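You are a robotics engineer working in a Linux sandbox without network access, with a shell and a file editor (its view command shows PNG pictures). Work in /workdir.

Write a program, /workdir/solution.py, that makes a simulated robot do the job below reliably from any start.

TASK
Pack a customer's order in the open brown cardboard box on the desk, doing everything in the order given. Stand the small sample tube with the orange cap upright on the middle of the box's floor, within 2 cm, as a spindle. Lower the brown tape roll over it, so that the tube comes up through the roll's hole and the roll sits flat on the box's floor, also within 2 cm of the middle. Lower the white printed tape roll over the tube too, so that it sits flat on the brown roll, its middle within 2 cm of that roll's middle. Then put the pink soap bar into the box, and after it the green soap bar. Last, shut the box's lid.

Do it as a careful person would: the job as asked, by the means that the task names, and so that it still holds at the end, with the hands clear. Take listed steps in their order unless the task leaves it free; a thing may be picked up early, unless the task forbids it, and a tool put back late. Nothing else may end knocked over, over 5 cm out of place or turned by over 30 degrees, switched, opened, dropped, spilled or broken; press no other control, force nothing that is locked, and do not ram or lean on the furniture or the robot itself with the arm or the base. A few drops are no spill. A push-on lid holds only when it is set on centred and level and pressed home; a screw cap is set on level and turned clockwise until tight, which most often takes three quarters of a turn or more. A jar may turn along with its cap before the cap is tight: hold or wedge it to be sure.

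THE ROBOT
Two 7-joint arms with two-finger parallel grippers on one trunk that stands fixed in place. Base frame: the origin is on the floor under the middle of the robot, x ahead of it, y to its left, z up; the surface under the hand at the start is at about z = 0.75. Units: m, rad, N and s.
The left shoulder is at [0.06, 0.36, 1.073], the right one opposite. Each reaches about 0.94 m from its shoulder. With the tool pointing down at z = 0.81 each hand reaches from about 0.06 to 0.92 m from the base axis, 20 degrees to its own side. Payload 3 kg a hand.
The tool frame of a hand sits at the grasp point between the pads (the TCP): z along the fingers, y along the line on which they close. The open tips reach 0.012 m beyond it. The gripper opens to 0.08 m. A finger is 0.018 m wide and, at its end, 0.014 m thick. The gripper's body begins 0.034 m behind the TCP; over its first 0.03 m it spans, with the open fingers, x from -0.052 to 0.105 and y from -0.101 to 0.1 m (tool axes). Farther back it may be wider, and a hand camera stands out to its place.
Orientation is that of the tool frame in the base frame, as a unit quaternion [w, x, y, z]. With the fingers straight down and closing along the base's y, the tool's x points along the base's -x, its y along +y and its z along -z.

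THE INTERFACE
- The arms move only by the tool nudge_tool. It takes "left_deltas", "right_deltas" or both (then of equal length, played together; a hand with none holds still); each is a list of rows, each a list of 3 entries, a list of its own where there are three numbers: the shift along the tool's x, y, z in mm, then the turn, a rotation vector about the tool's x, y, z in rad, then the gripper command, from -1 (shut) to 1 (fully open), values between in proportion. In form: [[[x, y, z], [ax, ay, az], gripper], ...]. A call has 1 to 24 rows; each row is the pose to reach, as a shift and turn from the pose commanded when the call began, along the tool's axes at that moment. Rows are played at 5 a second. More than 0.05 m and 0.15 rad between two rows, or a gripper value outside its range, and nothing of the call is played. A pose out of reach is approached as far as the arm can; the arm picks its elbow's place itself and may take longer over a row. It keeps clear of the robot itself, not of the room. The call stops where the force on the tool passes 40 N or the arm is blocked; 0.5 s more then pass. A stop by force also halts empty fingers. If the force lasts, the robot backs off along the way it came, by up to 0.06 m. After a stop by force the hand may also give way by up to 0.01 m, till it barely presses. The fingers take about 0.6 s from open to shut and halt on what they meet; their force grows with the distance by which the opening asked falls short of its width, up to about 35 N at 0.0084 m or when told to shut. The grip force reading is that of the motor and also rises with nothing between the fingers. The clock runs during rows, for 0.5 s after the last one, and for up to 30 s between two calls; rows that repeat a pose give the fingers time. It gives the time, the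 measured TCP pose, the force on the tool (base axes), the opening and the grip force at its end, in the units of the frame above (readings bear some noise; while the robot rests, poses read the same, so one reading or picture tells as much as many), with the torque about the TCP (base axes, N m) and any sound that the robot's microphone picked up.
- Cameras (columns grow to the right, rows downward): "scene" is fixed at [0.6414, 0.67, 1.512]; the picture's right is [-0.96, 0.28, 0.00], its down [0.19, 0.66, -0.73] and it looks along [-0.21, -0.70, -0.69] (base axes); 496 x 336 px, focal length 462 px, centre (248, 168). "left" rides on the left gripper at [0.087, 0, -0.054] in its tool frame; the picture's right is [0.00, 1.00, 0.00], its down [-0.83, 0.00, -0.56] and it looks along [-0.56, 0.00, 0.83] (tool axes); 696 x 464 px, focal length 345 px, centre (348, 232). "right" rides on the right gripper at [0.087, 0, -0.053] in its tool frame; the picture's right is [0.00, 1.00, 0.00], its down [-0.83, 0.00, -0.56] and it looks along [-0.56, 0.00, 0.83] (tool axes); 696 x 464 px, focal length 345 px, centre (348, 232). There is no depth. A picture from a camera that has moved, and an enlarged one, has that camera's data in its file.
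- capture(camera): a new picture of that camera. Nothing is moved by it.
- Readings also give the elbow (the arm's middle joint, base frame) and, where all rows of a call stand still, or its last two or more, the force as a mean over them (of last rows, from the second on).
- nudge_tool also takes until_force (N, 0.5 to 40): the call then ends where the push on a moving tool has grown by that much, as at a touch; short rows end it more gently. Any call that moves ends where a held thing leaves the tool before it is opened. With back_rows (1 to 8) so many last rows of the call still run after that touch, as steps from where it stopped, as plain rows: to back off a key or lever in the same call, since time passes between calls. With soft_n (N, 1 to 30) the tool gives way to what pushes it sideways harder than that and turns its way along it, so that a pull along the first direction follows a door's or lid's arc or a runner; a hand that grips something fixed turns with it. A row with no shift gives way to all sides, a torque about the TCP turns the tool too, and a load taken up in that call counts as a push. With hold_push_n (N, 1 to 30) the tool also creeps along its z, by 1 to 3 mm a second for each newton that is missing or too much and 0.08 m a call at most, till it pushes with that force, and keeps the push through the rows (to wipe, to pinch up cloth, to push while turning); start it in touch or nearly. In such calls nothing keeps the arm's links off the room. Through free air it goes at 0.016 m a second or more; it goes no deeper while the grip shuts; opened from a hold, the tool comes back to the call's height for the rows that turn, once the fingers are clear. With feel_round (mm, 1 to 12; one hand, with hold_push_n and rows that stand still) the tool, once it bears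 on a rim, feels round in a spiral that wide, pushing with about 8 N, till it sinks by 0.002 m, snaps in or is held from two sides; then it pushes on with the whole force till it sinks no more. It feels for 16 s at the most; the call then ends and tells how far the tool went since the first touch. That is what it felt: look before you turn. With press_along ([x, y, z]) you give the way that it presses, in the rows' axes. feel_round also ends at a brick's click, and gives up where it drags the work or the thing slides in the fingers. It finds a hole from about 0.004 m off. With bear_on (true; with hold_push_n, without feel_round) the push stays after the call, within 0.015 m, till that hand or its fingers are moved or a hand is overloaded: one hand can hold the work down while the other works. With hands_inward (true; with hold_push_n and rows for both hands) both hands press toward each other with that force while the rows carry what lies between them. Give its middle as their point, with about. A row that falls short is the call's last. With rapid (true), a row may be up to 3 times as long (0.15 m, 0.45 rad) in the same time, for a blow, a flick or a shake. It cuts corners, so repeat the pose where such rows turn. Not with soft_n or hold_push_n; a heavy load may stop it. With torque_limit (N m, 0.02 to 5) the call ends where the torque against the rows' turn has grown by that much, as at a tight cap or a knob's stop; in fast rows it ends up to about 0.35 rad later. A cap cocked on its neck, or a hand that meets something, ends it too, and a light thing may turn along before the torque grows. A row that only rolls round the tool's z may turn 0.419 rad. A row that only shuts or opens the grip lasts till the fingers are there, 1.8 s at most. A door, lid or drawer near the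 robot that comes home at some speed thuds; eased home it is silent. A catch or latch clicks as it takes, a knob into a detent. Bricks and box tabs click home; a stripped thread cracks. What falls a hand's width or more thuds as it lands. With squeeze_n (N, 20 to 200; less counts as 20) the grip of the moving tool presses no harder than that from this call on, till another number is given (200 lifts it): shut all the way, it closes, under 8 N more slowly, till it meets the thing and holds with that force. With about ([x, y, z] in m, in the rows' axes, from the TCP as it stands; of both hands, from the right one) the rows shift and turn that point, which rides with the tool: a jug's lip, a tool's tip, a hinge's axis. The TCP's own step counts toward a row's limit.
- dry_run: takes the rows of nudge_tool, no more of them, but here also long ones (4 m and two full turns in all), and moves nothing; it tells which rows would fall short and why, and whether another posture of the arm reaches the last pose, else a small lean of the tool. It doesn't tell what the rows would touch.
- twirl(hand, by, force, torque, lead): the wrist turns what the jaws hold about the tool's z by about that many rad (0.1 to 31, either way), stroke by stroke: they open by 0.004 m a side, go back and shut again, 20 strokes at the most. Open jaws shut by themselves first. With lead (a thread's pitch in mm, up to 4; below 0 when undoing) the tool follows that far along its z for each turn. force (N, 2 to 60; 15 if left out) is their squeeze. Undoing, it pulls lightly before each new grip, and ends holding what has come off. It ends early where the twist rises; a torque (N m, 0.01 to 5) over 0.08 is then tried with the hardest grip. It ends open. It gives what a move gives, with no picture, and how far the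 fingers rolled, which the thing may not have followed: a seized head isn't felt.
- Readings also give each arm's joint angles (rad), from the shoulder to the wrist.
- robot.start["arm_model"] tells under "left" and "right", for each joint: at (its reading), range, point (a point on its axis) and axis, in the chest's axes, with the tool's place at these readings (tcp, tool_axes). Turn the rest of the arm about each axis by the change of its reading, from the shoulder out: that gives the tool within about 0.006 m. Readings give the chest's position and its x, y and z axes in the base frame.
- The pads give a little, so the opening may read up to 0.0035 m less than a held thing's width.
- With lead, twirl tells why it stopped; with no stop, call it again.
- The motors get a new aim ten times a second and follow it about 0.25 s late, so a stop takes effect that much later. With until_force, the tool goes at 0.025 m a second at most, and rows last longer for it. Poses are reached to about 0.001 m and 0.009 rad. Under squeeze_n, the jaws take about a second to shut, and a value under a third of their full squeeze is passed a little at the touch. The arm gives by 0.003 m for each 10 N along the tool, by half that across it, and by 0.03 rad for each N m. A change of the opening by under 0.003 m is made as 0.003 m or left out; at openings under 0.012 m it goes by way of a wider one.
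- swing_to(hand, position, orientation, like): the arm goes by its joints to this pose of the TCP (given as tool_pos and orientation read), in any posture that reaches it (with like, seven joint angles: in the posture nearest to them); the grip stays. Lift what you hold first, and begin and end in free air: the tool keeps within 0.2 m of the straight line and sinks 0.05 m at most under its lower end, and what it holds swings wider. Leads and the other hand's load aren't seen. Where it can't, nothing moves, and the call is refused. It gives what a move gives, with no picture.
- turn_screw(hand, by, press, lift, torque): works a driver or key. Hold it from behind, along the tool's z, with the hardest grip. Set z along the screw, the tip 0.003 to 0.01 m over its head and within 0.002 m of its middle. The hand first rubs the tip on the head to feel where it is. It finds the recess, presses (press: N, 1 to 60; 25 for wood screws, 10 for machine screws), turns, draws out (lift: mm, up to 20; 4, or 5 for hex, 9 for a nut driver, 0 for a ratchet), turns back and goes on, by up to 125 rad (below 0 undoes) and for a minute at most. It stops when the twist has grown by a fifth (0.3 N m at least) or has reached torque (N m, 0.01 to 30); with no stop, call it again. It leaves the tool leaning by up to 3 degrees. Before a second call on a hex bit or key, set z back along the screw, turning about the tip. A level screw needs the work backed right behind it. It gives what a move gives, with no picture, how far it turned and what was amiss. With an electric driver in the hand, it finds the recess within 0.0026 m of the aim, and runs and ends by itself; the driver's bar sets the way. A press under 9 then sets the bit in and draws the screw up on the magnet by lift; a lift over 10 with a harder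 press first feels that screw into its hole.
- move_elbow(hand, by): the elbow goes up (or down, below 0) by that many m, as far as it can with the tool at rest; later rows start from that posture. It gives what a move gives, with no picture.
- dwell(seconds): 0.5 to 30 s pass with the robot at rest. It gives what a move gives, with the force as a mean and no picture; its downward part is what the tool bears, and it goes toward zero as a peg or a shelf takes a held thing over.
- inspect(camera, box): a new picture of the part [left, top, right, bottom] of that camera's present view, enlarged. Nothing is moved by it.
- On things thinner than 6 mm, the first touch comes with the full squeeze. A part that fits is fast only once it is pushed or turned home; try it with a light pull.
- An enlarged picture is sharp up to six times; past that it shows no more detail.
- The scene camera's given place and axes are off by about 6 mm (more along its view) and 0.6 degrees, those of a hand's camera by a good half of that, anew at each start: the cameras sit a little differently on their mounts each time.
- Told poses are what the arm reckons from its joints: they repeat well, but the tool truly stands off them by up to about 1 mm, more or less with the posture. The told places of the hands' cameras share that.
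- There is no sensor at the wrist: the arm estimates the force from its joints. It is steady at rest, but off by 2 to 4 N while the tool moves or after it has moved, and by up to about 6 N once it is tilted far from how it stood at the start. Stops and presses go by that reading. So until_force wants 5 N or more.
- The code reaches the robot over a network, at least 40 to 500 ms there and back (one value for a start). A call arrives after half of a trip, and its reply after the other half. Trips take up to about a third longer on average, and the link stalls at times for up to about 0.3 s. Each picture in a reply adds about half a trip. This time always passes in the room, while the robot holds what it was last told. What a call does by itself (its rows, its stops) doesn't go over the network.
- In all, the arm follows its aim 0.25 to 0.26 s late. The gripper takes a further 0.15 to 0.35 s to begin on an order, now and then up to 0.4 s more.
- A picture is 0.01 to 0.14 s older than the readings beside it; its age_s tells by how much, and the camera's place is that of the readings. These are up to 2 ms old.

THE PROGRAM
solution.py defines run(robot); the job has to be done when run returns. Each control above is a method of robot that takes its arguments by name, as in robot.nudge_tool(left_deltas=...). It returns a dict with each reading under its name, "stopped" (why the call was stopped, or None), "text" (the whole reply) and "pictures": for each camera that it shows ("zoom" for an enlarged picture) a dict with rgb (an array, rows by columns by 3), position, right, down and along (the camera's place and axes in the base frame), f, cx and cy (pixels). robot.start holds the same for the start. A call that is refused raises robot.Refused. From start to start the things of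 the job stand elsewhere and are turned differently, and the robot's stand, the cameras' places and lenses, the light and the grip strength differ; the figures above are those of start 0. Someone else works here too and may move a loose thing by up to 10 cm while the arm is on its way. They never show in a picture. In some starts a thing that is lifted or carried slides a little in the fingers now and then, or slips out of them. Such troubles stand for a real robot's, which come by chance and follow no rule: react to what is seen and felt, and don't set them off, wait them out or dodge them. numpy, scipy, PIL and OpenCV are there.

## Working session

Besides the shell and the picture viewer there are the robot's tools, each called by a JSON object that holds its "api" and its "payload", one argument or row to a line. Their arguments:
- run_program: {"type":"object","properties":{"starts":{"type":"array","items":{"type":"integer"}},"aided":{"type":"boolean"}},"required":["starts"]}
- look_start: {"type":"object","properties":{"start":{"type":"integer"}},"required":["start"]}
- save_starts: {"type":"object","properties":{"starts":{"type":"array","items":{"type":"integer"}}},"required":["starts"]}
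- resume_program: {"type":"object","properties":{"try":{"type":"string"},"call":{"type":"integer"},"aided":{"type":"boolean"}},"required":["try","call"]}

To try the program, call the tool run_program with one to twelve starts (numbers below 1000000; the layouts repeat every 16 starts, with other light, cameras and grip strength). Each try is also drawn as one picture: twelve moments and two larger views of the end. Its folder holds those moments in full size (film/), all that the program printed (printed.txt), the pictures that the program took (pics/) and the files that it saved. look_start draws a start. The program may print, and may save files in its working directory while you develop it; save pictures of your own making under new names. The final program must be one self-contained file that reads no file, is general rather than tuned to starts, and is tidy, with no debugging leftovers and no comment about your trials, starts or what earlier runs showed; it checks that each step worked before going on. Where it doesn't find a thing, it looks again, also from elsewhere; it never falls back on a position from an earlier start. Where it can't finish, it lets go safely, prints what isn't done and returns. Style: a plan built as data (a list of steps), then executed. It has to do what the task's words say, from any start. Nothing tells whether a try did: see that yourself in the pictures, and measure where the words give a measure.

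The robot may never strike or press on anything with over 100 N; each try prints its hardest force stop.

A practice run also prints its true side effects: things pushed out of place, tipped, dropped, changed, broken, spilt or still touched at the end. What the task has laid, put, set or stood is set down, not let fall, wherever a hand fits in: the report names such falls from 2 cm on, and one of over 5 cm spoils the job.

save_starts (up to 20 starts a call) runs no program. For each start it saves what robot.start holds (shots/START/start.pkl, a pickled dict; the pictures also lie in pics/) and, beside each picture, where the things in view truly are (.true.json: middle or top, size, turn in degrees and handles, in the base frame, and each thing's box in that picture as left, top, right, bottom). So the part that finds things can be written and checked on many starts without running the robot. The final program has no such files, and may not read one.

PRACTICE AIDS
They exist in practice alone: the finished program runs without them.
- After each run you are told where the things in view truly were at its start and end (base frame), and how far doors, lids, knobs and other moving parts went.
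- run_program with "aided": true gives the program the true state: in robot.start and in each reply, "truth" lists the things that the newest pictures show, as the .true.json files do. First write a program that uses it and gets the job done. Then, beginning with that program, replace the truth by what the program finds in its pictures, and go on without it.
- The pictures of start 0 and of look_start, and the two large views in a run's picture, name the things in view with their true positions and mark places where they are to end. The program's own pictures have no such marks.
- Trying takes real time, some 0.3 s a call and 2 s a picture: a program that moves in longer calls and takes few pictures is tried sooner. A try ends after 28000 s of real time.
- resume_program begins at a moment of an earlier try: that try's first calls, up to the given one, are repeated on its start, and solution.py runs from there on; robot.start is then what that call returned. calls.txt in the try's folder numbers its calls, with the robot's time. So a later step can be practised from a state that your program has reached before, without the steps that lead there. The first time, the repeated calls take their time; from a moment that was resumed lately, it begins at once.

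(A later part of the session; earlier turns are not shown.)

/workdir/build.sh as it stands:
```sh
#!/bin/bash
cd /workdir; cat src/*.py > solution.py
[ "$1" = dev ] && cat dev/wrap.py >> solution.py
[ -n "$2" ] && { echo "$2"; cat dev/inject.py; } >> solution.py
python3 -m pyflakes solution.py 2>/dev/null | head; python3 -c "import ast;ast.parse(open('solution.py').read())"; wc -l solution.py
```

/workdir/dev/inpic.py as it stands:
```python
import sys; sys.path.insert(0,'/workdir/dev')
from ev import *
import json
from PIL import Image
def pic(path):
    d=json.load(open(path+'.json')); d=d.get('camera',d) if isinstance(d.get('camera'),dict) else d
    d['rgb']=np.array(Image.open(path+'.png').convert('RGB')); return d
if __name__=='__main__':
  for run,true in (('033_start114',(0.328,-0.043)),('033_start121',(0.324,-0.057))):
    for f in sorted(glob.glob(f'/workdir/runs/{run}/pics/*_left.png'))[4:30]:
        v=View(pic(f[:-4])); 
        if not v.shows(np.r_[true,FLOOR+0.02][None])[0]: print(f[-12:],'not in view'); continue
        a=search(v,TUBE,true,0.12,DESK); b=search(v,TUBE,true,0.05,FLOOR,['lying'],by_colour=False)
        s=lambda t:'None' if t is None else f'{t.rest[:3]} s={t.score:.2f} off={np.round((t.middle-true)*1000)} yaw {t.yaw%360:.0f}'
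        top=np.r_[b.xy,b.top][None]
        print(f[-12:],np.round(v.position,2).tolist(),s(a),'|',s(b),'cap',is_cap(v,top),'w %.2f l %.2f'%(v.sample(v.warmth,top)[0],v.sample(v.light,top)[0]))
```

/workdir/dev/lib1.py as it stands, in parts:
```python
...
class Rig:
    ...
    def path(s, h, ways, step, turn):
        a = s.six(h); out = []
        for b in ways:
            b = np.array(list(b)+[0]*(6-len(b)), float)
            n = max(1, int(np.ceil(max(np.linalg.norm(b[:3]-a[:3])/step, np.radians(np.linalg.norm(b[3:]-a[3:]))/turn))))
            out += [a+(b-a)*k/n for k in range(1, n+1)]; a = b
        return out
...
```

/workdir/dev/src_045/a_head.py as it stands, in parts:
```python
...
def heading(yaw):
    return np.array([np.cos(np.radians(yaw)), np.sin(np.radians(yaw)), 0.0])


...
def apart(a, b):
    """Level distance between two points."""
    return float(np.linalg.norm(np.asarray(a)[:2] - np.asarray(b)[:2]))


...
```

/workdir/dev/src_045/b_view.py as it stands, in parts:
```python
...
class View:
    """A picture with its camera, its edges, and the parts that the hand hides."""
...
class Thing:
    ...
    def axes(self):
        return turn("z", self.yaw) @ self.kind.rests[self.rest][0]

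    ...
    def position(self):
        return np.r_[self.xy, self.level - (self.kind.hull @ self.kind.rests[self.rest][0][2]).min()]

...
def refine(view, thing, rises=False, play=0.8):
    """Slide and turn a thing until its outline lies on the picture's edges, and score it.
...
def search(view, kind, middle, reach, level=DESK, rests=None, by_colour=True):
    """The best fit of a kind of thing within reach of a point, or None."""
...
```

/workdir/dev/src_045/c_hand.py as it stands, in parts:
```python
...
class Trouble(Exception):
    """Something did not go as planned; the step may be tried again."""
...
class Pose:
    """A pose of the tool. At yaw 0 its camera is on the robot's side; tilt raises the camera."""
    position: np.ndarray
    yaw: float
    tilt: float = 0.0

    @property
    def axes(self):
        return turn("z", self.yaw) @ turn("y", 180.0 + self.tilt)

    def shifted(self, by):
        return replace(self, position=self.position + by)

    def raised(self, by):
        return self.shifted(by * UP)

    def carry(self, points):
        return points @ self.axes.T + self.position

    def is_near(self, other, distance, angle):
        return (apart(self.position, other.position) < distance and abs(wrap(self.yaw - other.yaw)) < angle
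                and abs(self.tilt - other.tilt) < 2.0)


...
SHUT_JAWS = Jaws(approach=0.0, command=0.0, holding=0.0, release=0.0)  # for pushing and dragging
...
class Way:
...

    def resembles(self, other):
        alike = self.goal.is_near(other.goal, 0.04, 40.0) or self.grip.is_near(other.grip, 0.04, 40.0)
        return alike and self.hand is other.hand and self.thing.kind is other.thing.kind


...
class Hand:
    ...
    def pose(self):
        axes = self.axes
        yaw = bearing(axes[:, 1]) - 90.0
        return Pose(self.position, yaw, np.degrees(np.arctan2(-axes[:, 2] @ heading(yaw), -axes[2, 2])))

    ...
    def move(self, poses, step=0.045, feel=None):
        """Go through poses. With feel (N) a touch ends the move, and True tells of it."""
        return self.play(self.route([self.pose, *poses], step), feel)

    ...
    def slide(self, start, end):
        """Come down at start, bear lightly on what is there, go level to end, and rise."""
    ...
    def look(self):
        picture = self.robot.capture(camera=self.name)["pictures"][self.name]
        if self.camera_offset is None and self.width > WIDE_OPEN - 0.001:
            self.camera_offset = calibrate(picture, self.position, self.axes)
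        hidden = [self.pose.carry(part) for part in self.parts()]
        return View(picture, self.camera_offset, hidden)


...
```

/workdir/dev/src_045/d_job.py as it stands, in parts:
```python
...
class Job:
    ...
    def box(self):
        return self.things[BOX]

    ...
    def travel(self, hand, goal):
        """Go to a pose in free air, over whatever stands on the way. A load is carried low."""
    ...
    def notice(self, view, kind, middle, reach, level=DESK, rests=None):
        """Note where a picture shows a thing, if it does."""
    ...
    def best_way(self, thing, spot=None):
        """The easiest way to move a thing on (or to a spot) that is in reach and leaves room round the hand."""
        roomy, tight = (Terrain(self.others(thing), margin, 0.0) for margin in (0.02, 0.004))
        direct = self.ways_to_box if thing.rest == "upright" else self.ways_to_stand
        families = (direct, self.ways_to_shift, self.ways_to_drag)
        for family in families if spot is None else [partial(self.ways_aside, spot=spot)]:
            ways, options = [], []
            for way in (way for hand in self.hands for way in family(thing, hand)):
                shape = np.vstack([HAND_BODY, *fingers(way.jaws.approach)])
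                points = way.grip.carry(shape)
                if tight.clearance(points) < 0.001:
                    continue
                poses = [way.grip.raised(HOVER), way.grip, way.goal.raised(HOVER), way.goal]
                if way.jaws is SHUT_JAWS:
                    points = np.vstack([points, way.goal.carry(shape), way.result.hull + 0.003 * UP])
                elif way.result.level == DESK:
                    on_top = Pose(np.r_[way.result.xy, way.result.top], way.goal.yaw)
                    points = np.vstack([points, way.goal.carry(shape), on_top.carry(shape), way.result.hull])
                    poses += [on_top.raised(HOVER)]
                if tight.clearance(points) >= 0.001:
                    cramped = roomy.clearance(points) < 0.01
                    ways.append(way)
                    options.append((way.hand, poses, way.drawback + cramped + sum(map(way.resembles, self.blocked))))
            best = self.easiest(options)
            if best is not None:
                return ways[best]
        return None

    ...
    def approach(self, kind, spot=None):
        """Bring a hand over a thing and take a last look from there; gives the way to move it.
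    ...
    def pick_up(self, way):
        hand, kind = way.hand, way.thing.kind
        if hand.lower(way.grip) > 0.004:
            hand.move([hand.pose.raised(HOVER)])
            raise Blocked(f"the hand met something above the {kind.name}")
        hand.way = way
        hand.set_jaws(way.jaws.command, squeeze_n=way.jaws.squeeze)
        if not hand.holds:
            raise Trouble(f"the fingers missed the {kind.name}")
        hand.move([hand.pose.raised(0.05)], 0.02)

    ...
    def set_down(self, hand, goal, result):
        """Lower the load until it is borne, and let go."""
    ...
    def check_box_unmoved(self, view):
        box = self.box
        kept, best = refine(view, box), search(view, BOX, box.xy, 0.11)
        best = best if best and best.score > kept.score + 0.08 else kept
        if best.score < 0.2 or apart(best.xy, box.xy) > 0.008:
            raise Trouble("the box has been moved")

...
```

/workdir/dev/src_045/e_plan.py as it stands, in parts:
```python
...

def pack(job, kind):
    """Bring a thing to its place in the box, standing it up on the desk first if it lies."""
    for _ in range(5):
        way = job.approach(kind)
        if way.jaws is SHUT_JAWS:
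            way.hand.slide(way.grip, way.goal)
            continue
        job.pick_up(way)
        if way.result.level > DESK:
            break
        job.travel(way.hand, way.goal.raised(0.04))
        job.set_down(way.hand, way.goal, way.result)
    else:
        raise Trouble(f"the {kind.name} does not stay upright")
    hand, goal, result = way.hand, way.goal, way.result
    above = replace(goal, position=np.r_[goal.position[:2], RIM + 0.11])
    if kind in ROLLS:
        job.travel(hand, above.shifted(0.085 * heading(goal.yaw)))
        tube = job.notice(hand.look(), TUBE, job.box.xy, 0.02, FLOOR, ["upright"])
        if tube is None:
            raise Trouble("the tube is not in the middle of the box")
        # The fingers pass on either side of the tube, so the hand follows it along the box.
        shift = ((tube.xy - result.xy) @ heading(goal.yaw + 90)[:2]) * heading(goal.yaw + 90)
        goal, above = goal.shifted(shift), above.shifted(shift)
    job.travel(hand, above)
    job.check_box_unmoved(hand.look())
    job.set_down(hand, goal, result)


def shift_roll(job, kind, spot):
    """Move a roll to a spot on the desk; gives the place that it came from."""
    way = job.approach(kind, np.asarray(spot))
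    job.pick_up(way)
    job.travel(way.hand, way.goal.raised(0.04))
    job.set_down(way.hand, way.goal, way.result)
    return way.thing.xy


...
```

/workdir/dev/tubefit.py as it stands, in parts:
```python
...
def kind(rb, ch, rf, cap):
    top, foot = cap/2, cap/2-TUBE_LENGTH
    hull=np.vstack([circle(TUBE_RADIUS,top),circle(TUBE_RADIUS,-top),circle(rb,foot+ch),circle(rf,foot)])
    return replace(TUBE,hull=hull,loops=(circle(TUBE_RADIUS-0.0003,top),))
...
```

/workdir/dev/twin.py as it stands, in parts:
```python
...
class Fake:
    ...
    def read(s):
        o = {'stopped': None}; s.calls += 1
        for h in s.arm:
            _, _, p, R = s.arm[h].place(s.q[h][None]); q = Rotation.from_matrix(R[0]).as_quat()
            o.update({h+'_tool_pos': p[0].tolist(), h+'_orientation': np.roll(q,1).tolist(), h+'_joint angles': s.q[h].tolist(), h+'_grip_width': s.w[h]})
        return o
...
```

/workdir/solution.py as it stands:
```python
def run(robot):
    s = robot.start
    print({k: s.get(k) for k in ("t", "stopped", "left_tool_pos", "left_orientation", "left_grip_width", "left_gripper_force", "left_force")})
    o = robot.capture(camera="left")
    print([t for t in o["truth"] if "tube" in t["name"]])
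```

{"api": "resume_program", "payload": {
  "try": "045_start128",
  "call": 61,
  "aided": true
}}

```text
start 128: the program ran to its end; ended at 123 s after 1 calls; force stops 0; side effects: test tube is still touched; picture: runs/046_start128/film.png
truly, at the start (base frame, m): emulsion sample tube middle [0.667, 0.027, 0.788], turned 167.0 degrees; brown tape roll middle [0.513, -0.053, 0.774], turned -69.0 degrees; printed tape roll middle [0.502, 0.195, 0.774], turned 122.0 degrees; unstamped soap bar middle [0.69, 0.119, 0.762], turned 119.0 degrees; toner box middle [0.288, -0.098, 0.806], turned 92.0 degrees; unstamped soap bar middle [0.71, -0.086, 0.762], turned 162.0 degrees; toner box lid middle [0.157, -0.102, 0.94], turned to 120.0 degrees (shut 0.0, open 130.0); large white wrapping sheet middle [0.622, 0.455, 0.75], its own corners [[0.766, 0.069, 0.75], [0.837, 0.806, 0.75], [0.478, 0.841, 0.751], [0.407, 0.104, 0.75]], 100% lying open
truly, at the end (base frame, m): emulsion sample tube middle [0.288, -0.097, 0.842], turned 120.0 degrees; toner box top [0.288, -0.098, 0.754], turned 92.0 degrees; brown tape roll middle [0.513, -0.053, 0.774], turned -69.0 degrees; printed tape roll middle [0.502, 0.195, 0.774], turned 122.0 degrees; unstamped soap bar middle [0.69, 0.119, 0.762], turned 119.0 degrees; toner box middle [0.288, -0.098, 0.806], turned 92.0 degrees; unstamped soap bar middle [0.71, -0.086, 0.762], turned 162.0 degrees; toner box lid middle [0.157, -0.102, 0.94], turned to 120.0 degrees (shut 0.0, open 130.0); wrapping paper offcut middle [0.6, -0.012, 0.75], its own corners [[0.741, -0.111, 0.75], [0.757, 0.058, 0.75], [0.459, 0.087, 0.75], [0.443, -0.082, 0.75]], 100% lying open; certificate holder middle [0.318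, 0.26, 0.752], turned 82.0 degrees
truly, parts that move: toner box lid turns from 0 (shut) to 130 (open) degrees: 120 at the start, 120 to 120 on the way, 120 at the end
{'t': 122.3, 'stopped': None, 'left_tool_pos': [0.2877, -0.0971, 0.8689], 'left_orientation': [-0.133, -0.017, 0.991, -0.004], 'left_grip_width': 0.0289, 'left_gripper_force': 23.9, 'left_force': [0.6, -0.7, -1.6]}
[{'name': 'emulsion sample tube', 'centre': [0.288, -0.097, 0.842], 'size': [0.029, 0.029, 0.075], 'yaw': 120.0, 'tilt': 0, 'foot_top_z': [0.804, 0.88]}]
```

{"api": "resume_program", "payload": {
  "try": "045_start128",
  "call": 62,
  "aided": true
}}

```text
start 128: the program ran to its end; ended at 126 s after 1 calls; force stops 0; side effects: test tube tipped; test tube was dropped, not set down; emulsion sample tube was let fall 13 cm into its place; picture: runs/047_start128/film.png
truly, at the start (base frame, m): emulsion sample tube middle [0.667, 0.027, 0.788], turned 167.0 degrees; brown tape roll middle [0.513, -0.053, 0.774], turned -69.0 degrees; printed tape roll middle [0.502, 0.195, 0.774], turned 122.0 degrees; unstamped soap bar middle [0.69, 0.119, 0.762], turned 119.0 degrees; toner box middle [0.288, -0.098, 0.806], turned 92.0 degrees; unstamped soap bar middle [0.71, -0.086, 0.762], turned 162.0 degrees; toner box lid middle [0.157, -0.102, 0.94], turned to 120.0 degrees (shut 0.0, open 130.0); large white wrapping sheet middle [0.622, 0.455, 0.75], its own corners [[0.766, 0.069, 0.75], [0.837, 0.806, 0.75], [0.478, 0.841, 0.751], [0.407, 0.104, 0.75]], 100% lying open
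truly, at the end (base frame, m): emulsion sample tube middle [0.267, -0.051, 0.768], turned 34.0 degrees; toner box top [0.288, -0.098, 0.754], turned 92.0 degrees; brown tape roll middle [0.513, -0.053, 0.774], turned -69.0 degrees; printed tape roll middle [0.502, 0.195, 0.774], turned 122.0 degrees; unstamped soap bar middle [0.69, 0.119, 0.762], turned 119.0 degrees; toner box middle [0.288, -0.098, 0.806], turned 92.0 degrees; unstamped soap bar middle [0.71, -0.086, 0.762], turned 162.0 degrees; toner box lid middle [0.157, -0.102, 0.94], turned to 120.0 degrees (shut 0.0, open 130.0); wrapping paper offcut middle [0.6, -0.012, 0.75], its own corners [[0.741, -0.111, 0.75], [0.757, 0.058, 0.75], [0.459, 0.087, 0.75], [0.443, -0.082, 0.75]], 100% lying open; certificate holder middle [0.318, 0.26, 0.752], turned 82.0 degrees
truly, parts that move: toner box lid turns from 0 (shut) to 130 (open) degrees: 120 at the start, 120 to 120 on the way, 120 at the end
{'t': 125.0, 'stopped': 'stopped in row 9 (left hand): the held thing left the tool; the commanded pose is now the measured one', 'left_tool_pos': [0.2882, -0.0967, 0.9729], 'left_orientation': [-0.131, -0.019, 0.991, 0.001], 'left_grip_width': 0.02, 'left_gripper_force': 0.1, 'left_force': [-0.3, -0.3, -2.3]}
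[{'name': 'emulsion sample tube', 'centre': [0.267, -0.051, 0.768], 'size': [0.029, 0.029, 0.075], 'yaw': 34.0, 'tilt': 89, 'foot_top_z': [0.752, 0.785]}]
```

{"api": "resume_program", "payload": {
  "try": "045_start128",
  "call": 66,
  "aided": true
}}

```text
start 128: the program ran to its end; ended at 132 s after 1 calls; force stops 0; side effects: test tube tipped; test tube was dropped, not set down; emulsion sample tube was let fall 13 cm into its place; picture: runs/048_start128/film.png
truly, at the start (base frame, m): emulsion sample tube middle [0.667, 0.027, 0.788], turned 167.0 degrees; brown tape roll middle [0.513, -0.053, 0.774], turned -69.0 degrees; printed tape roll middle [0.502, 0.195, 0.774], turned 122.0 degrees; unstamped soap bar middle [0.69, 0.119, 0.762], turned 119.0 degrees; toner box middle [0.288, -0.098, 0.806], turned 92.0 degrees; unstamped soap bar middle [0.71, -0.086, 0.762], turned 162.0 degrees; toner box lid middle [0.157, -0.102, 0.94], turned to 120.0 degrees (shut 0.0, open 130.0); large white wrapping sheet middle [0.622, 0.455, 0.75], its own corners [[0.766, 0.069, 0.75], [0.837, 0.806, 0.75], [0.478, 0.841, 0.751], [0.407, 0.104, 0.75]], 100% lying open
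truly, at the end (base frame, m): emulsion sample tube middle [0.267, -0.051, 0.768], turned 34.0 degrees; toner box top [0.288, -0.098, 0.754], turned 92.0 degrees; brown tape roll middle [0.513, -0.053, 0.774], turned -69.0 degrees; printed tape roll middle [0.502, 0.195, 0.774], turned 122.0 degrees; unstamped soap bar middle [0.69, 0.119, 0.762], turned 119.0 degrees; toner box middle [0.288, -0.098, 0.806], turned 92.0 degrees; unstamped soap bar middle [0.71, -0.086, 0.762], turned 162.0 degrees; toner box lid middle [0.157, -0.102, 0.94], turned to 120.0 degrees (shut 0.0, open 130.0); wrapping paper offcut middle [0.6, -0.012, 0.75], its own corners [[0.741, -0.111, 0.75], [0.757, 0.058, 0.75], [0.459, 0.087, 0.75], [0.443, -0.082, 0.75]], 100% lying open
truly, parts that move: toner box lid turns from 0 (shut) to 130 (open) degrees: 120 at the start, 120 to 120 on the way, 120 at the end
{'t': 131.5, 'stopped': None, 'left_tool_pos': [0.2883, -0.0968, 1.0622], 'left_orientation': [-0.133, -0.018, 0.991, -0.003], 'left_grip_width': 0.0403, 'left_gripper_force': 0.2, 'left_force': [1.0, -0.2, -0.4]}
[{'name': 'emulsion sample tube', 'centre': [0.267, -0.051, 0.768], 'size': [0.029, 0.029, 0.075], 'yaw': 34.0, 'tilt': 89, 'foot_top_z': [0.752, 0.785]}]
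```

View /tmp/z.png

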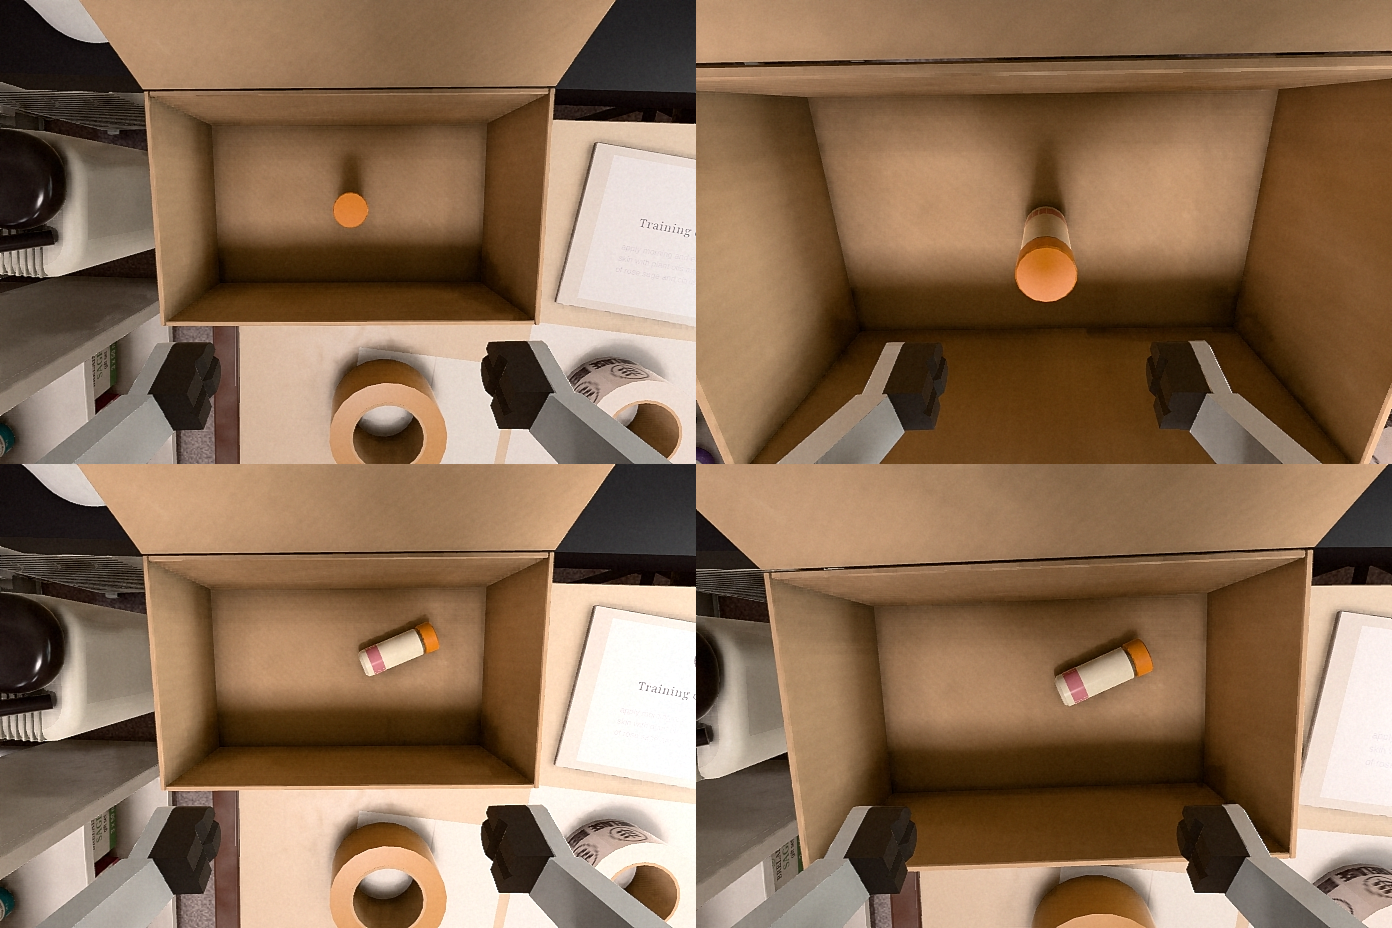

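```bash
cd /workdir && ./build.sh && cat > dev/final.py <<'E'
import sys; A=sys.argv[1:]; sys.path.insert(0,'/workdir/dev')
from ev import *
from inpic import pic
ims=[]
for d in sorted(glob.glob(f'/workdir/runs/{A[0]}_start*')):
    for f in sorted(glob.glob(d+'/pics/*_left.png')+glob.glob(d+'/pics/*_right.png'),key=lambda f:int(os.path.basename(f).split('_')[0]))[-3::-1][:6]:
        p=pic(f[:-4]); v=View(p)
        if v.axes[2][2]>-0.97: continue
        mid=v.position+v.axes[2]*(RIM-v.position[2])/v.axes[2][2]
        b=search(v,BOX,mid[:2],0.04); w=search(v,WHITE_ROLL,b.xy,0.04,FLOOR+ROLL_HEIGHT)
        if not w or w.score<0.4: continue
        t=search(v,TUBE,b.xy,0.03,FLOOR,['upright'])
        print(d[-8:],f[-13:],f'box {b.score:.2f} tube {t.score:.2f} off {apart(t.xy,b.xy)*1000:.1f} mm; white {w.score:.2f} off {apart(w.xy,b.xy)*1000:.1f} mm, height {(refine(v,w,True).level-w.level)*1000:+.1f} mm')
        im=np.ascontiguousarray(p['rgb'][50:360,120:580,::-1]); im=cv2.resize(im,None,fx=0.75,fy=0.75,interpolation=cv2.INTER_AREA); cv2.putText(im,d[-3:],(5,20),0,0.7,(0,0,255),2); ims.append(im); break
while len(ims)%4: ims.append(ims[0]*0)
cv2.imwrite('/tmp/z.png',np.vstack([np.hstack(ims[i:i+4]) for i in range(0,len(ims),4)]))
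E
python3 dev/final.py 045
```

```text
1502 solution.py
start124 /182_left.png box 0.39 tube 0.89 off 2.3 mm; white 0.57 off 2.3 mm, height -3.3 mm
start125 /187_left.png box 0.57 tube 0.92 off 2.3 mm; white 0.68 off 2.1 mm, height +0.7 mm
start126 /239_left.png box 0.54 tube 0.89 off 2.3 mm; white 0.47 off 1.5 mm, height +3.4 mm
start127 /207_left.png box 0.52 tube 0.92 off 1.3 mm; white 0.56 off 0.7 mm, height +3.1 mm
start128 /375_left.png box 0.58 tube 0.91 off 1.1 mm; white 0.69 off 1.3 mm, height +1.4 mm
start129 /178_left.png box 0.58 tube 0.91 off 0.7 mm; white 0.60 off 0.5 mm, height +2.0 mm
start130 /183_left.png box 0.47 tube 0.92 off 2.0 mm; white 0.63 off 0.9 mm, height -0.3 mm
start131 183_right.png box 0.43 tube 0.87 off 4.1 mm; white 0.42 off 5.5 mm, height +7.5 mm
start132 /199_left.png box 0.54 tube 0.90 off 1.8 mm; white 0.69 off 1.5 mm, height -0.1 mm
start134 /179_left.png box 0.53 tube 0.88 off 2.7 mm; white 0.53 off 5.2 mm, height +2.8 mm
start135 284_right.png box 0.55 tube 0.91 off 2.3 mm; white 0.63 off 6.8 mm, height +0.4 mm
```

View /tmp/z.png

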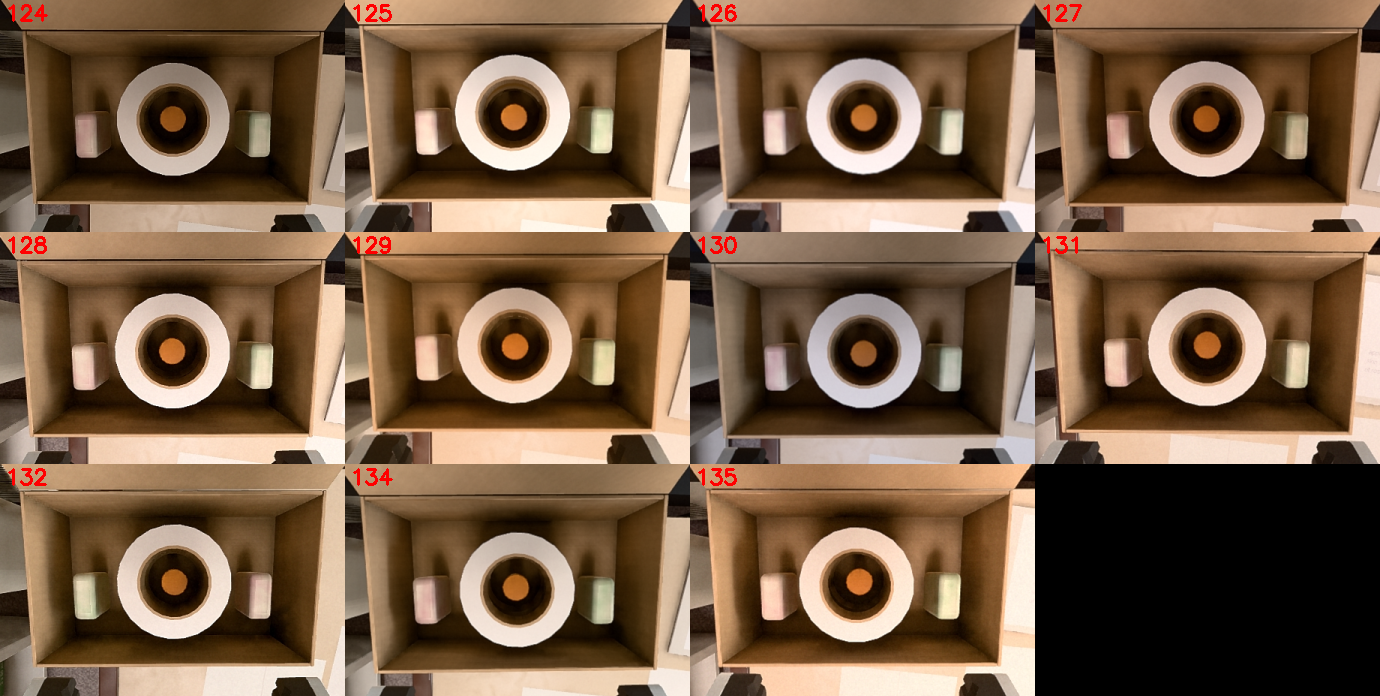

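```bash
cd /workdir && python3 - <<'E'
import cv2,glob,os,numpy as np
fs=sorted(glob.glob('/workdir/runs/045_start133/pics/*t.png'),key=lambda f:int(os.path.basename(f).split('_')[0]))[-4:]
print(fs); cv2.imwrite('/tmp/z.png',np.hstack([cv2.resize(cv2.imread(f),None,fx=0.66,fy=0.66,interpolation=cv2.INTER_AREA) for f in (fs[1],fs[3])]))
E
```

```text
['/workdir/runs/045_start133/pics/363_left.png', '/workdir/runs/045_start133/pics/367_left.png', '/workdir/runs/045_start133/pics/373_left.png', '/workdir/runs/045_start133/pics/384_left.png']
```

View /tmp/z.png

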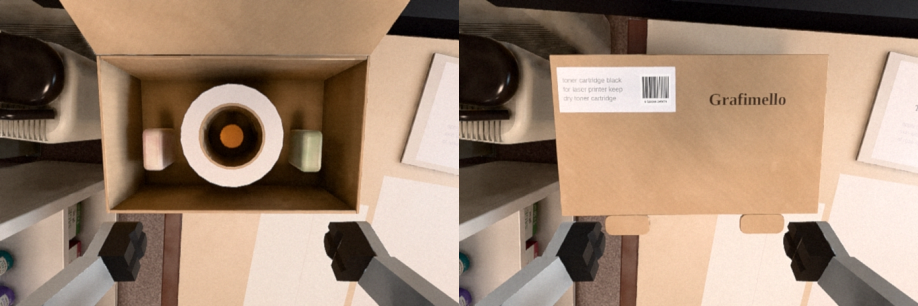

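```bash
cd /workdir && python3 - <<'E'
p='src/c_hand.py'; s=open(p).read()
s=s.replace('''    def resembles(self, other):''','''    @property
    def is_short(self):
        """Whether the thing is near its place in the box already, so that it need hardly be lifted."""
        return self.thing.level == self.result.level > DESK and self.grip.is_near(self.goal, 0.05, 10.0)

    def resembles(self, other):''')
open(p,'w').write(s)
p='src/d_job.py'; s=open(p).read()
s=s.replace('''            raise Trouble(f"the fingers missed the {kind.name}")
        hand.move([hand.pose.raised(0.05)], 0.02)''','''            raise Trouble(f"the fingers missed the {kind.name}")
        hand.move([hand.pose.raised(0.018 if way.is_short else 0.05)], 0.02)''')
open(p,'w').write(s)
p='src/e_plan.py'; s=open(p).read()
old=s[s.index("def pack(job, kind):"):s.index("def shift_roll(")]
new='''def bring_over_box(job, way):
    """Carry the load to above its place and check the box from there; gives the pose to set it down at."""
    hand, goal = way.hand, way.goal
    above = replace(goal, position=np.r_[goal.position[:2], RIM + 0.11])
    if way.thing.kind in ROLLS:
        job.travel(hand, above.shifted(0.085 * heading(goal.yaw)))
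        tube = job.notice(hand.look(), TUBE, job.box.xy, 0.02, FLOOR, ["upright"])
        if tube is None:
            raise Trouble("the tube is not in the middle of the box")
        # The fingers pass on either side of the tube, so the hand follows it along the box.
        shift = ((tube.xy - way.result.xy) @ heading(goal.yaw + 90)[:2]) * heading(goal.yaw + 90)
        goal, above = goal.shifted(shift), above.shifted(shift)
    job.travel(hand, above)
    job.check_box_unmoved(hand.look())
    return goal


def pack(job, kind):
    """Bring a thing to its place in the box, standing it up on the desk first if it lies."""
    for _ in range(5):
        way = job.approach(kind)
        if way.jaws is SHUT_JAWS:
            way.hand.slide(way.grip, way.goal)
            continue
        job.pick_up(way)
        if way.result.level > DESK:
            job.set_down(way.hand, way.goal if way.is_short else bring_over_box(job, way), way.result)
            return
        job.travel(way.hand, way.goal.raised(0.04))
        job.set_down(way.hand, way.goal, way.result)
    raise Trouble(f"the {kind.name} does not stay upright")


'''
s=s.replace(old,new); open(p,'w').write(s)
E
./build.sh dev; echo "PLAN = PLAN[:1]" >> solution.py
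```

```text
1571 solution.py
```

{"api": "resume_program", "payload": {
  "try": "045_start128",
  "call": 46,
  "aided": true
}}

```text
start 128: the program ran to its end; ended at 401 s after 132 calls; force stops 0; side effects: test tube was dropped, not set down; emulsion sample tube was let fall 10 cm into its place; picture: runs/049_start128/film.png
truly, at the start (base frame, m): emulsion sample tube middle [0.667, 0.027, 0.788], turned 167.0 degrees; brown tape roll middle [0.513, -0.053, 0.774], turned -69.0 degrees; printed tape roll middle [0.502, 0.195, 0.774], turned 122.0 degrees; unstamped soap bar middle [0.69, 0.119, 0.762], turned 119.0 degrees; toner box middle [0.288, -0.098, 0.806], turned 92.0 degrees; unstamped soap bar middle [0.71, -0.086, 0.762], turned 162.0 degrees; toner box lid middle [0.157, -0.102, 0.94], turned to 120.0 degrees (shut 0.0, open 130.0); large white wrapping sheet middle [0.622, 0.455, 0.75], its own corners [[0.766, 0.069, 0.75], [0.837, 0.806, 0.75], [0.478, 0.841, 0.751], [0.407, 0.104, 0.75]], 100% lying open
truly, at the end (base frame, m): emulsion sample tube middle [0.291, -0.097, 0.791], turned -176.0 degrees; brown tape roll middle [0.513, -0.053, 0.774], turned -69.0 degrees; printed tape roll middle [0.503, 0.196, 0.774], turned 123.0 degrees; unstamped soap bar middle [0.69, 0.119, 0.762], turned 119.0 degrees; toner box middle [0.29, -0.098, 0.806], turned 92.0 degrees; unstamped soap bar middle [0.71, -0.086, 0.762], turned 162.0 degrees; toner box lid middle [0.158, -0.102, 0.94], turned to 120.1 degrees (shut 0.0, open 130.0); large white wrapping sheet middle [0.622, 0.455, 0.75], its own corners [[0.766, 0.069, 0.75], [0.838, 0.806, 0.75], [0.479, 0.841, 0.751], [0.407, 0.104, 0.75]], 100%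 lying open
truly, parts that move: toner box lid turns from 0 (shut) to 130 (open) degrees: 120 at the start, 119.9 to 120.1 on the way, 120.1 at the end
Trouble with 'stand the tube on the middle of the box's floor': the tube slipped out of the fingers.
END done=1 t=401 cpu=38
```

```bash
cd /workdir && d=$(ls -d runs/* | tail -1); grep -v "^    v.* \(brown\|white\|pink\|green\)" $d/log.txt | cut -c1-140
```

```text
    calibrated left [-0.7 -1.8  0.1  0.1 -0.1  3.5]
    v1 box upr r=0.200 s=0.63 [ 0.289 -0.097] yaw 2 err [1.4 1.4] z [0.75, 0.863] tilt 0
    calibrated right [ 3.6  0.7 -2.   0.2  0.8  2. ]
    v1 tube upr r=0.420 s=0.74 [ 0.289 -0.096] yaw 0 err [1.  0.9] z [0.754, 0.829] tilt 0
  [122] way tube left grip [ 0.289 -0.096  0.815] -13/15 -> [ 0.289 -0.097  0.819] 2/15 cpu 0.1
    v4 tube upr r=0.008 s=0.72 [ 0.291 -0.097] yaw 0 err [ 2.8 -0.1] z [0.754, 0.829] tilt 0
    v4 tube upr r=0.110 s=0.72 [ 0.291 -0.097] yaw 0 err [ 2.8 -0.1] z [0.754, 0.829] tilt 0
  [133] way tube left grip [ 0.289 -0.097  0.819] -13/15 -> [ 0.289 -0.097  0.819] 2/15 cpu 0.1
    [143] l [ 0.2895 -0.0967  0.8187] w=0.0281 F=[0.0, -0.4, -1.9]  
    [144] l [ 0.2891 -0.0963  0.8186] w=0.0281 F=[0.3, -1.6, -0.6]  
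    [148] l [ 0.29   -0.0965  0.9727] w=0.0204 F=[0.7, 0.0, -0.9] stopped in row 9 (left hand): the held thing  ['heard: thud']
Trouble with 'stand the tube on the middle of the box's floor': the tube slipped out of the fingers.
    [150] l [ 0.2901 -0.0964  0.9727] w=0.04 F=[0.7, 0.0, -0.6]  
    v5 box upr r=0.130 s=0.64 [ 0.289 -0.097] yaw 2 err [1.  1.3] z [0.75, 0.863] tilt 0
    v6 tube lyi r=0.250 s=0.76 [ 0.309 -0.17 ] yaw 284 err [  9.1 -29.6] z [0.748, 0.788] tilt 89
  [161] way white left grip [0.503 0.194 0.797] -30/15 -> [0.552 0.537 0.797] -30/15 cpu 0.1
  [170] way white left grip [0.503 0.195 0.797] -30/15 -> [0.552 0.537 0.797] -30/15 cpu 0.1
    [179] l [0.5032 0.1953 0.7967] w=0.0433 F=[-0.1, -0.6, 0.8]  
    [180] l [0.5033 0.1954 0.7969] w=0.0433 F=[-0.1, 0.2, 1.2]  
    [190] l [0.5526 0.537  0.7972] w=0.0433 F=[0.4, 0.0, 0.9] stopped in row 7 (left hand): the force on th 
    [191] l [0.5525 0.5369 0.7972] w=0.0333 F=[0.2, -0.1, 0.6]  
    [194] l [0.5523 0.5371 0.819 ] w=0.0603 F=[-0.3, -0.9, -1.7]  
    [197] move_elbow [0.244, 0.335, -0.546, 2.18, -0.028, 0.857, -0.798] [0.2359, 0.3599, 1.348] None
    v8 box upr r=0.130 s=0.62 [ 0.289 -0.097] yaw 2 err [1.2 1.2] z [0.75, 0.863] tilt 0
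    [215] l [ 0.3745 -0.1684  0.857 ] w=0.0041 F=[0.3, -1.8, 2.4]  
    [216] l [ 0.3745 -0.1685  0.857 ] w=0.0041 F=[0.1, -1.5, 2.0]  
    [262] l [ 0.3749 -0.1684  0.8569] w=0.03 F=[0.1, -1.8, 1.0]  
  [264] way white left grip [0.552 0.537 0.797] -30/15 -> [0.503 0.195 0.797] -30/15 cpu 0.1
  [269] way white left grip [0.552 0.537 0.797] -30/15 -> [0.503 0.195 0.797] -30/15 cpu 0.1
    [277] l [0.5523 0.5376 0.7974] w=0.0433 F=[-1.0, -1.3, 1.0]  
    [278] l [0.5523 0.5376 0.7974] w=0.0433 F=[-1.0, -1.2, 1.0]  
    [288] l [0.503  0.195  0.7973] w=0.0433 F=[0.0, -0.4, 0.5] stopped in row 6 (left hand): the force on th 
    [290] l [0.5029 0.195  0.7973] w=0.0333 F=[-0.2, -0.4, 0.7]  
    [293] l [0.5029 0.1957 0.819 ] w=0.0603 F=[-0.5, -0.8, -1.4]  
    v10 box upr r=0.130 s=0.63 [ 0.291 -0.096] yaw 2 err [0.6 1.7] z [0.75, 0.863] tilt 0
    v10 tube upr r=0.160 s=0.33 [0.215 0.044] yaw 0 err [-478.8 -488.5] z [0.743, 0.785] tilt 89
    v11 tube lyi r=0.250 s=0.59 [0.674 0.555] yaw 136 err [-20.3  21.6] z [0.743, 0.785] tilt 89
  [307] way tube left grip [0.678 0.551 0.768] 136/42 -> [0.51  0.068 0.813] 150/-48 cpu 1.0
    v12 tube lyi r=0.008 s=0.71 [0.671 0.555] yaw 136 err [-22.7  21.7] z [0.743, 0.785] tilt 89
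    v12 tube lyi r=0.110 s=0.71 [0.671 0.555] yaw 136 err [-22.7  21.7] z [0.743, 0.785] tilt 89
    [318] move_elbow [-0.14, 0.599, -0.298, 1.918, 1.346, 0.84, 0.946] [0.2971, 0.418, 1.2898] None
  [318] way tube left grip [0.675 0.551 0.768] 136/42 -> [0.51  0.068 0.813] 150/-48 cpu 0.5
    [326] l [0.6749 0.5507 0.7678] w=0.0278 F=[0.7, 0.8, 1.5]  
    [327] l [0.6749 0.5507 0.7678] w=0.0278 F=[0.7, 0.8, 1.6]  
    [345] l [0.51   0.0676 0.8146] w=0.0278 F=[-0.4, -0.6, 2.1] stopped in row 6 (left hand): the force on th 
    [347] l [0.5099 0.0678 0.8136] w=0.04 F=[-0.6, -1.1, -0.4]  
    [351] move_elbow [0.258, 0.745, 0.398, 1.473, -0.154, 1.805, -2.955] [0.3131, 0.2601, 1.2539] None
  [351] way tube left grip [0.507 0.07  0.815] -88/15 -> [ 0.291 -0.096  0.819] 2/15 cpu 0.1
    v13 tube upr r=0.008 s=0.76 [0.51  0.072] yaw 0 err [ 0.9 -0.1] z [0.75, 0.825] tilt 0
    v13 tube upr r=0.110 s=0.76 [0.51  0.072] yaw 0 err [ 0.9 -0.1] z [0.75, 0.825] tilt 0
  [357] way tube left grip [0.51  0.072 0.815] -73/15 -> [ 0.291 -0.096  0.819] 2/15 cpu 0.1
    [367] l [0.51   0.0721 0.8153] w=0.0289 F=[1.1, 0.1, 2.1]  
    [368] l [0.5099 0.072  0.8153] w=0.0289 F=[1.1, 0.1, 2.1]  
    v14 box upr r=0.110 s=0.63 [ 0.289 -0.097] yaw 3 err [-0.7  1.3] z [0.75, 0.863] tilt 0
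    [385] l [ 0.2914 -0.0974  0.8189] w=0.0289 F=[-0.3, -0.7, 0.3] stopped in row 6 (left hand): the force on th 
    [386] l [ 0.2911 -0.0969  0.8188] w=0.04 F=[-0.9, -0.6, 0.3]  
    v15 box upr r=0.130 s=0.61 [ 0.291 -0.096] yaw 2 err [1.  1.6] z [0.75, 0.863] tilt 0
    v15 tube upr r=0.140 s=0.83 [ 0.292 -0.096] yaw 0 err [1.1 0.5] z [0.754, 0.829] tilt 0
Done: stand the tube on the middle of the box's floor.
```

```bash
cd /workdir && python3 - <<'E'
p='src/d_job.py'; s=open(p).read()
s=s.replace('''                    ways.append(way)
                    options.append((way.hand, poses, way.drawback + cramped + sum(map(way.resembles, self.blocked))))''','''                    drawback = way.drawback + cramped + sum(map(way.resembles, self.blocked)) - way.is_short
                    ways.append(way)
                    options.append((way.hand, poses, drawback))''')
open(p,'w').write(s)
E
./build.sh dev; echo "PLAN = PLAN[:1]" >> solution.py
```

```text
1572 solution.py
```

{"api": "resume_program", "payload": {
  "try": "045_start128",
  "call": 46,
  "aided": true
}}

```text
start 128: the program ran to its end; ended at 165 s after 30 calls; force stops 0; side effects: none; picture: runs/050_start128/film.png
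truly, at the start (base frame, m): emulsion sample tube middle [0.667, 0.027, 0.788], turned 167.0 degrees; brown tape roll middle [0.513, -0.053, 0.774], turned -69.0 degrees; printed tape roll middle [0.502, 0.195, 0.774], turned 122.0 degrees; unstamped soap bar middle [0.69, 0.119, 0.762], turned 119.0 degrees; toner box middle [0.288, -0.098, 0.806], turned 92.0 degrees; unstamped soap bar middle [0.71, -0.086, 0.762], turned 162.0 degrees; toner box lid middle [0.157, -0.102, 0.94], turned to 120.0 degrees (shut 0.0, open 130.0); large white wrapping sheet middle [0.622, 0.455, 0.75], its own corners [[0.766, 0.069, 0.75], [0.837, 0.806, 0.75], [0.478, 0.841, 0.751], [0.407, 0.104, 0.75]], 100% lying open
truly, at the end (base frame, m): emulsion sample tube middle [0.288, -0.098, 0.791], turned 119.0 degrees; brown tape roll middle [0.513, -0.053, 0.774], turned -69.0 degrees; printed tape roll middle [0.502, 0.195, 0.774], turned 122.0 degrees; unstamped soap bar middle [0.69, 0.119, 0.762], turned 119.0 degrees; toner box middle [0.288, -0.098, 0.806], turned 92.0 degrees; unstamped soap bar middle [0.71, -0.086, 0.762], turned 162.0 degrees; toner box lid middle [0.157, -0.102, 0.94], turned to 120.0 degrees (shut 0.0, open 130.0); large white wrapping sheet middle [0.622, 0.455, 0.75], its own corners [[0.766, 0.069, 0.75], [0.837, 0.806, 0.75], [0.478, 0.841, 0.751], [0.407, 0.104, 0.75]], 100% lying open
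truly, parts that move: toner box lid turns from 0 (shut) to 130 (open) degrees: 120 at the start, 120 to 120 on the way, 120 at the end

END done=1 t=165 cpu=18
```

```bash
cd /workdir && d=$(ls -d runs/* | tail -1); grep -v "^    v.* \(brown\|white\|pink\|green\)" $d/log.txt | cut -c1-140 | head -20
```

```text
    calibrated left [-0.7 -1.8  0.1  0.1 -0.1  3.5]
    v1 box upr r=0.200 s=0.62 [ 0.289 -0.097] yaw 2 err [1.4 1.4] z [0.75, 0.863] tilt 0
    calibrated right [ 4.3  0.3 -2.1  0.1  0.8  2.2]
    v1 tube upr r=0.420 s=0.73 [ 0.289 -0.096] yaw 0 err [1.1 0.8] z [0.754, 0.829] tilt 0
  [122] way tube left grip [ 0.289 -0.096  0.815] -13/15 -> [ 0.289 -0.097  0.819] 2/15 cpu 0.1
    v4 tube upr r=0.008 s=0.73 [ 0.291 -0.097] yaw 0 err [3.1 0.2] z [0.754, 0.829] tilt 0
    v4 tube upr r=0.110 s=0.73 [ 0.291 -0.097] yaw 0 err [3.1 0.2] z [0.754, 0.829] tilt 0
  [133] way tube left grip [ 0.289 -0.096  0.819] 2/15 -> [ 0.289 -0.097  0.819] 2/15 cpu 0.1
    [143] l [ 0.2897 -0.0963  0.8185] w=0.0285 F=[0.3, 0.1, -0.8]  
    [144] l [ 0.2896 -0.0962  0.8185] w=0.0281 F=[0.1, 0.4, -1.2]  
    [145] l [ 0.2894 -0.0958  0.8359] w=0.0281 F=[1.5, 0.2, -3.2]  
    [148] l [ 0.2894 -0.0971  0.8182] w=0.0281 F=[0.7, -0.8, 0.4] stopped in row 6 (left hand): the force on th 
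    [150] l [ 0.2894 -0.0972  0.8182] w=0.0403 F=[0.0, -0.5, -0.1]  
    v5 box upr r=0.130 s=0.61 [ 0.289 -0.097] yaw 2 err [1.1 1.1] z [0.75, 0.863] tilt 0
    v5 tube upr r=0.140 s=0.82 [ 0.289 -0.097] yaw 0 err [1.1 0.8] z [0.754, 0.829] tilt 0
Done: stand the tube on the middle of the box's floor.
```

```bash
cd /workdir && ./build.sh && awk 'length>120' solution.py; grep -n -i "truth\|open(\|pickle\|trial\|start [0-9]" solution.py; tail -15 solution.py; cp solution.py dev/solution_051.py; rm -rf dev/src_051; cp -r src dev/src_051
```

```text
1512 solution.py
    return done


def run(robot):
    job, done = Job(robot), 0
    try:
        job.survey()
        done = execute(job, PLAN)
        job.recover()
        for hand in job.hands:
            job.travel(hand, hand.home)
    except (Trouble, robot.Refused) as trouble:
        print(f"Stopping: {trouble}.")
    for step in PLAN[done:]:
        print(f"Not done: {step.text}.")
```

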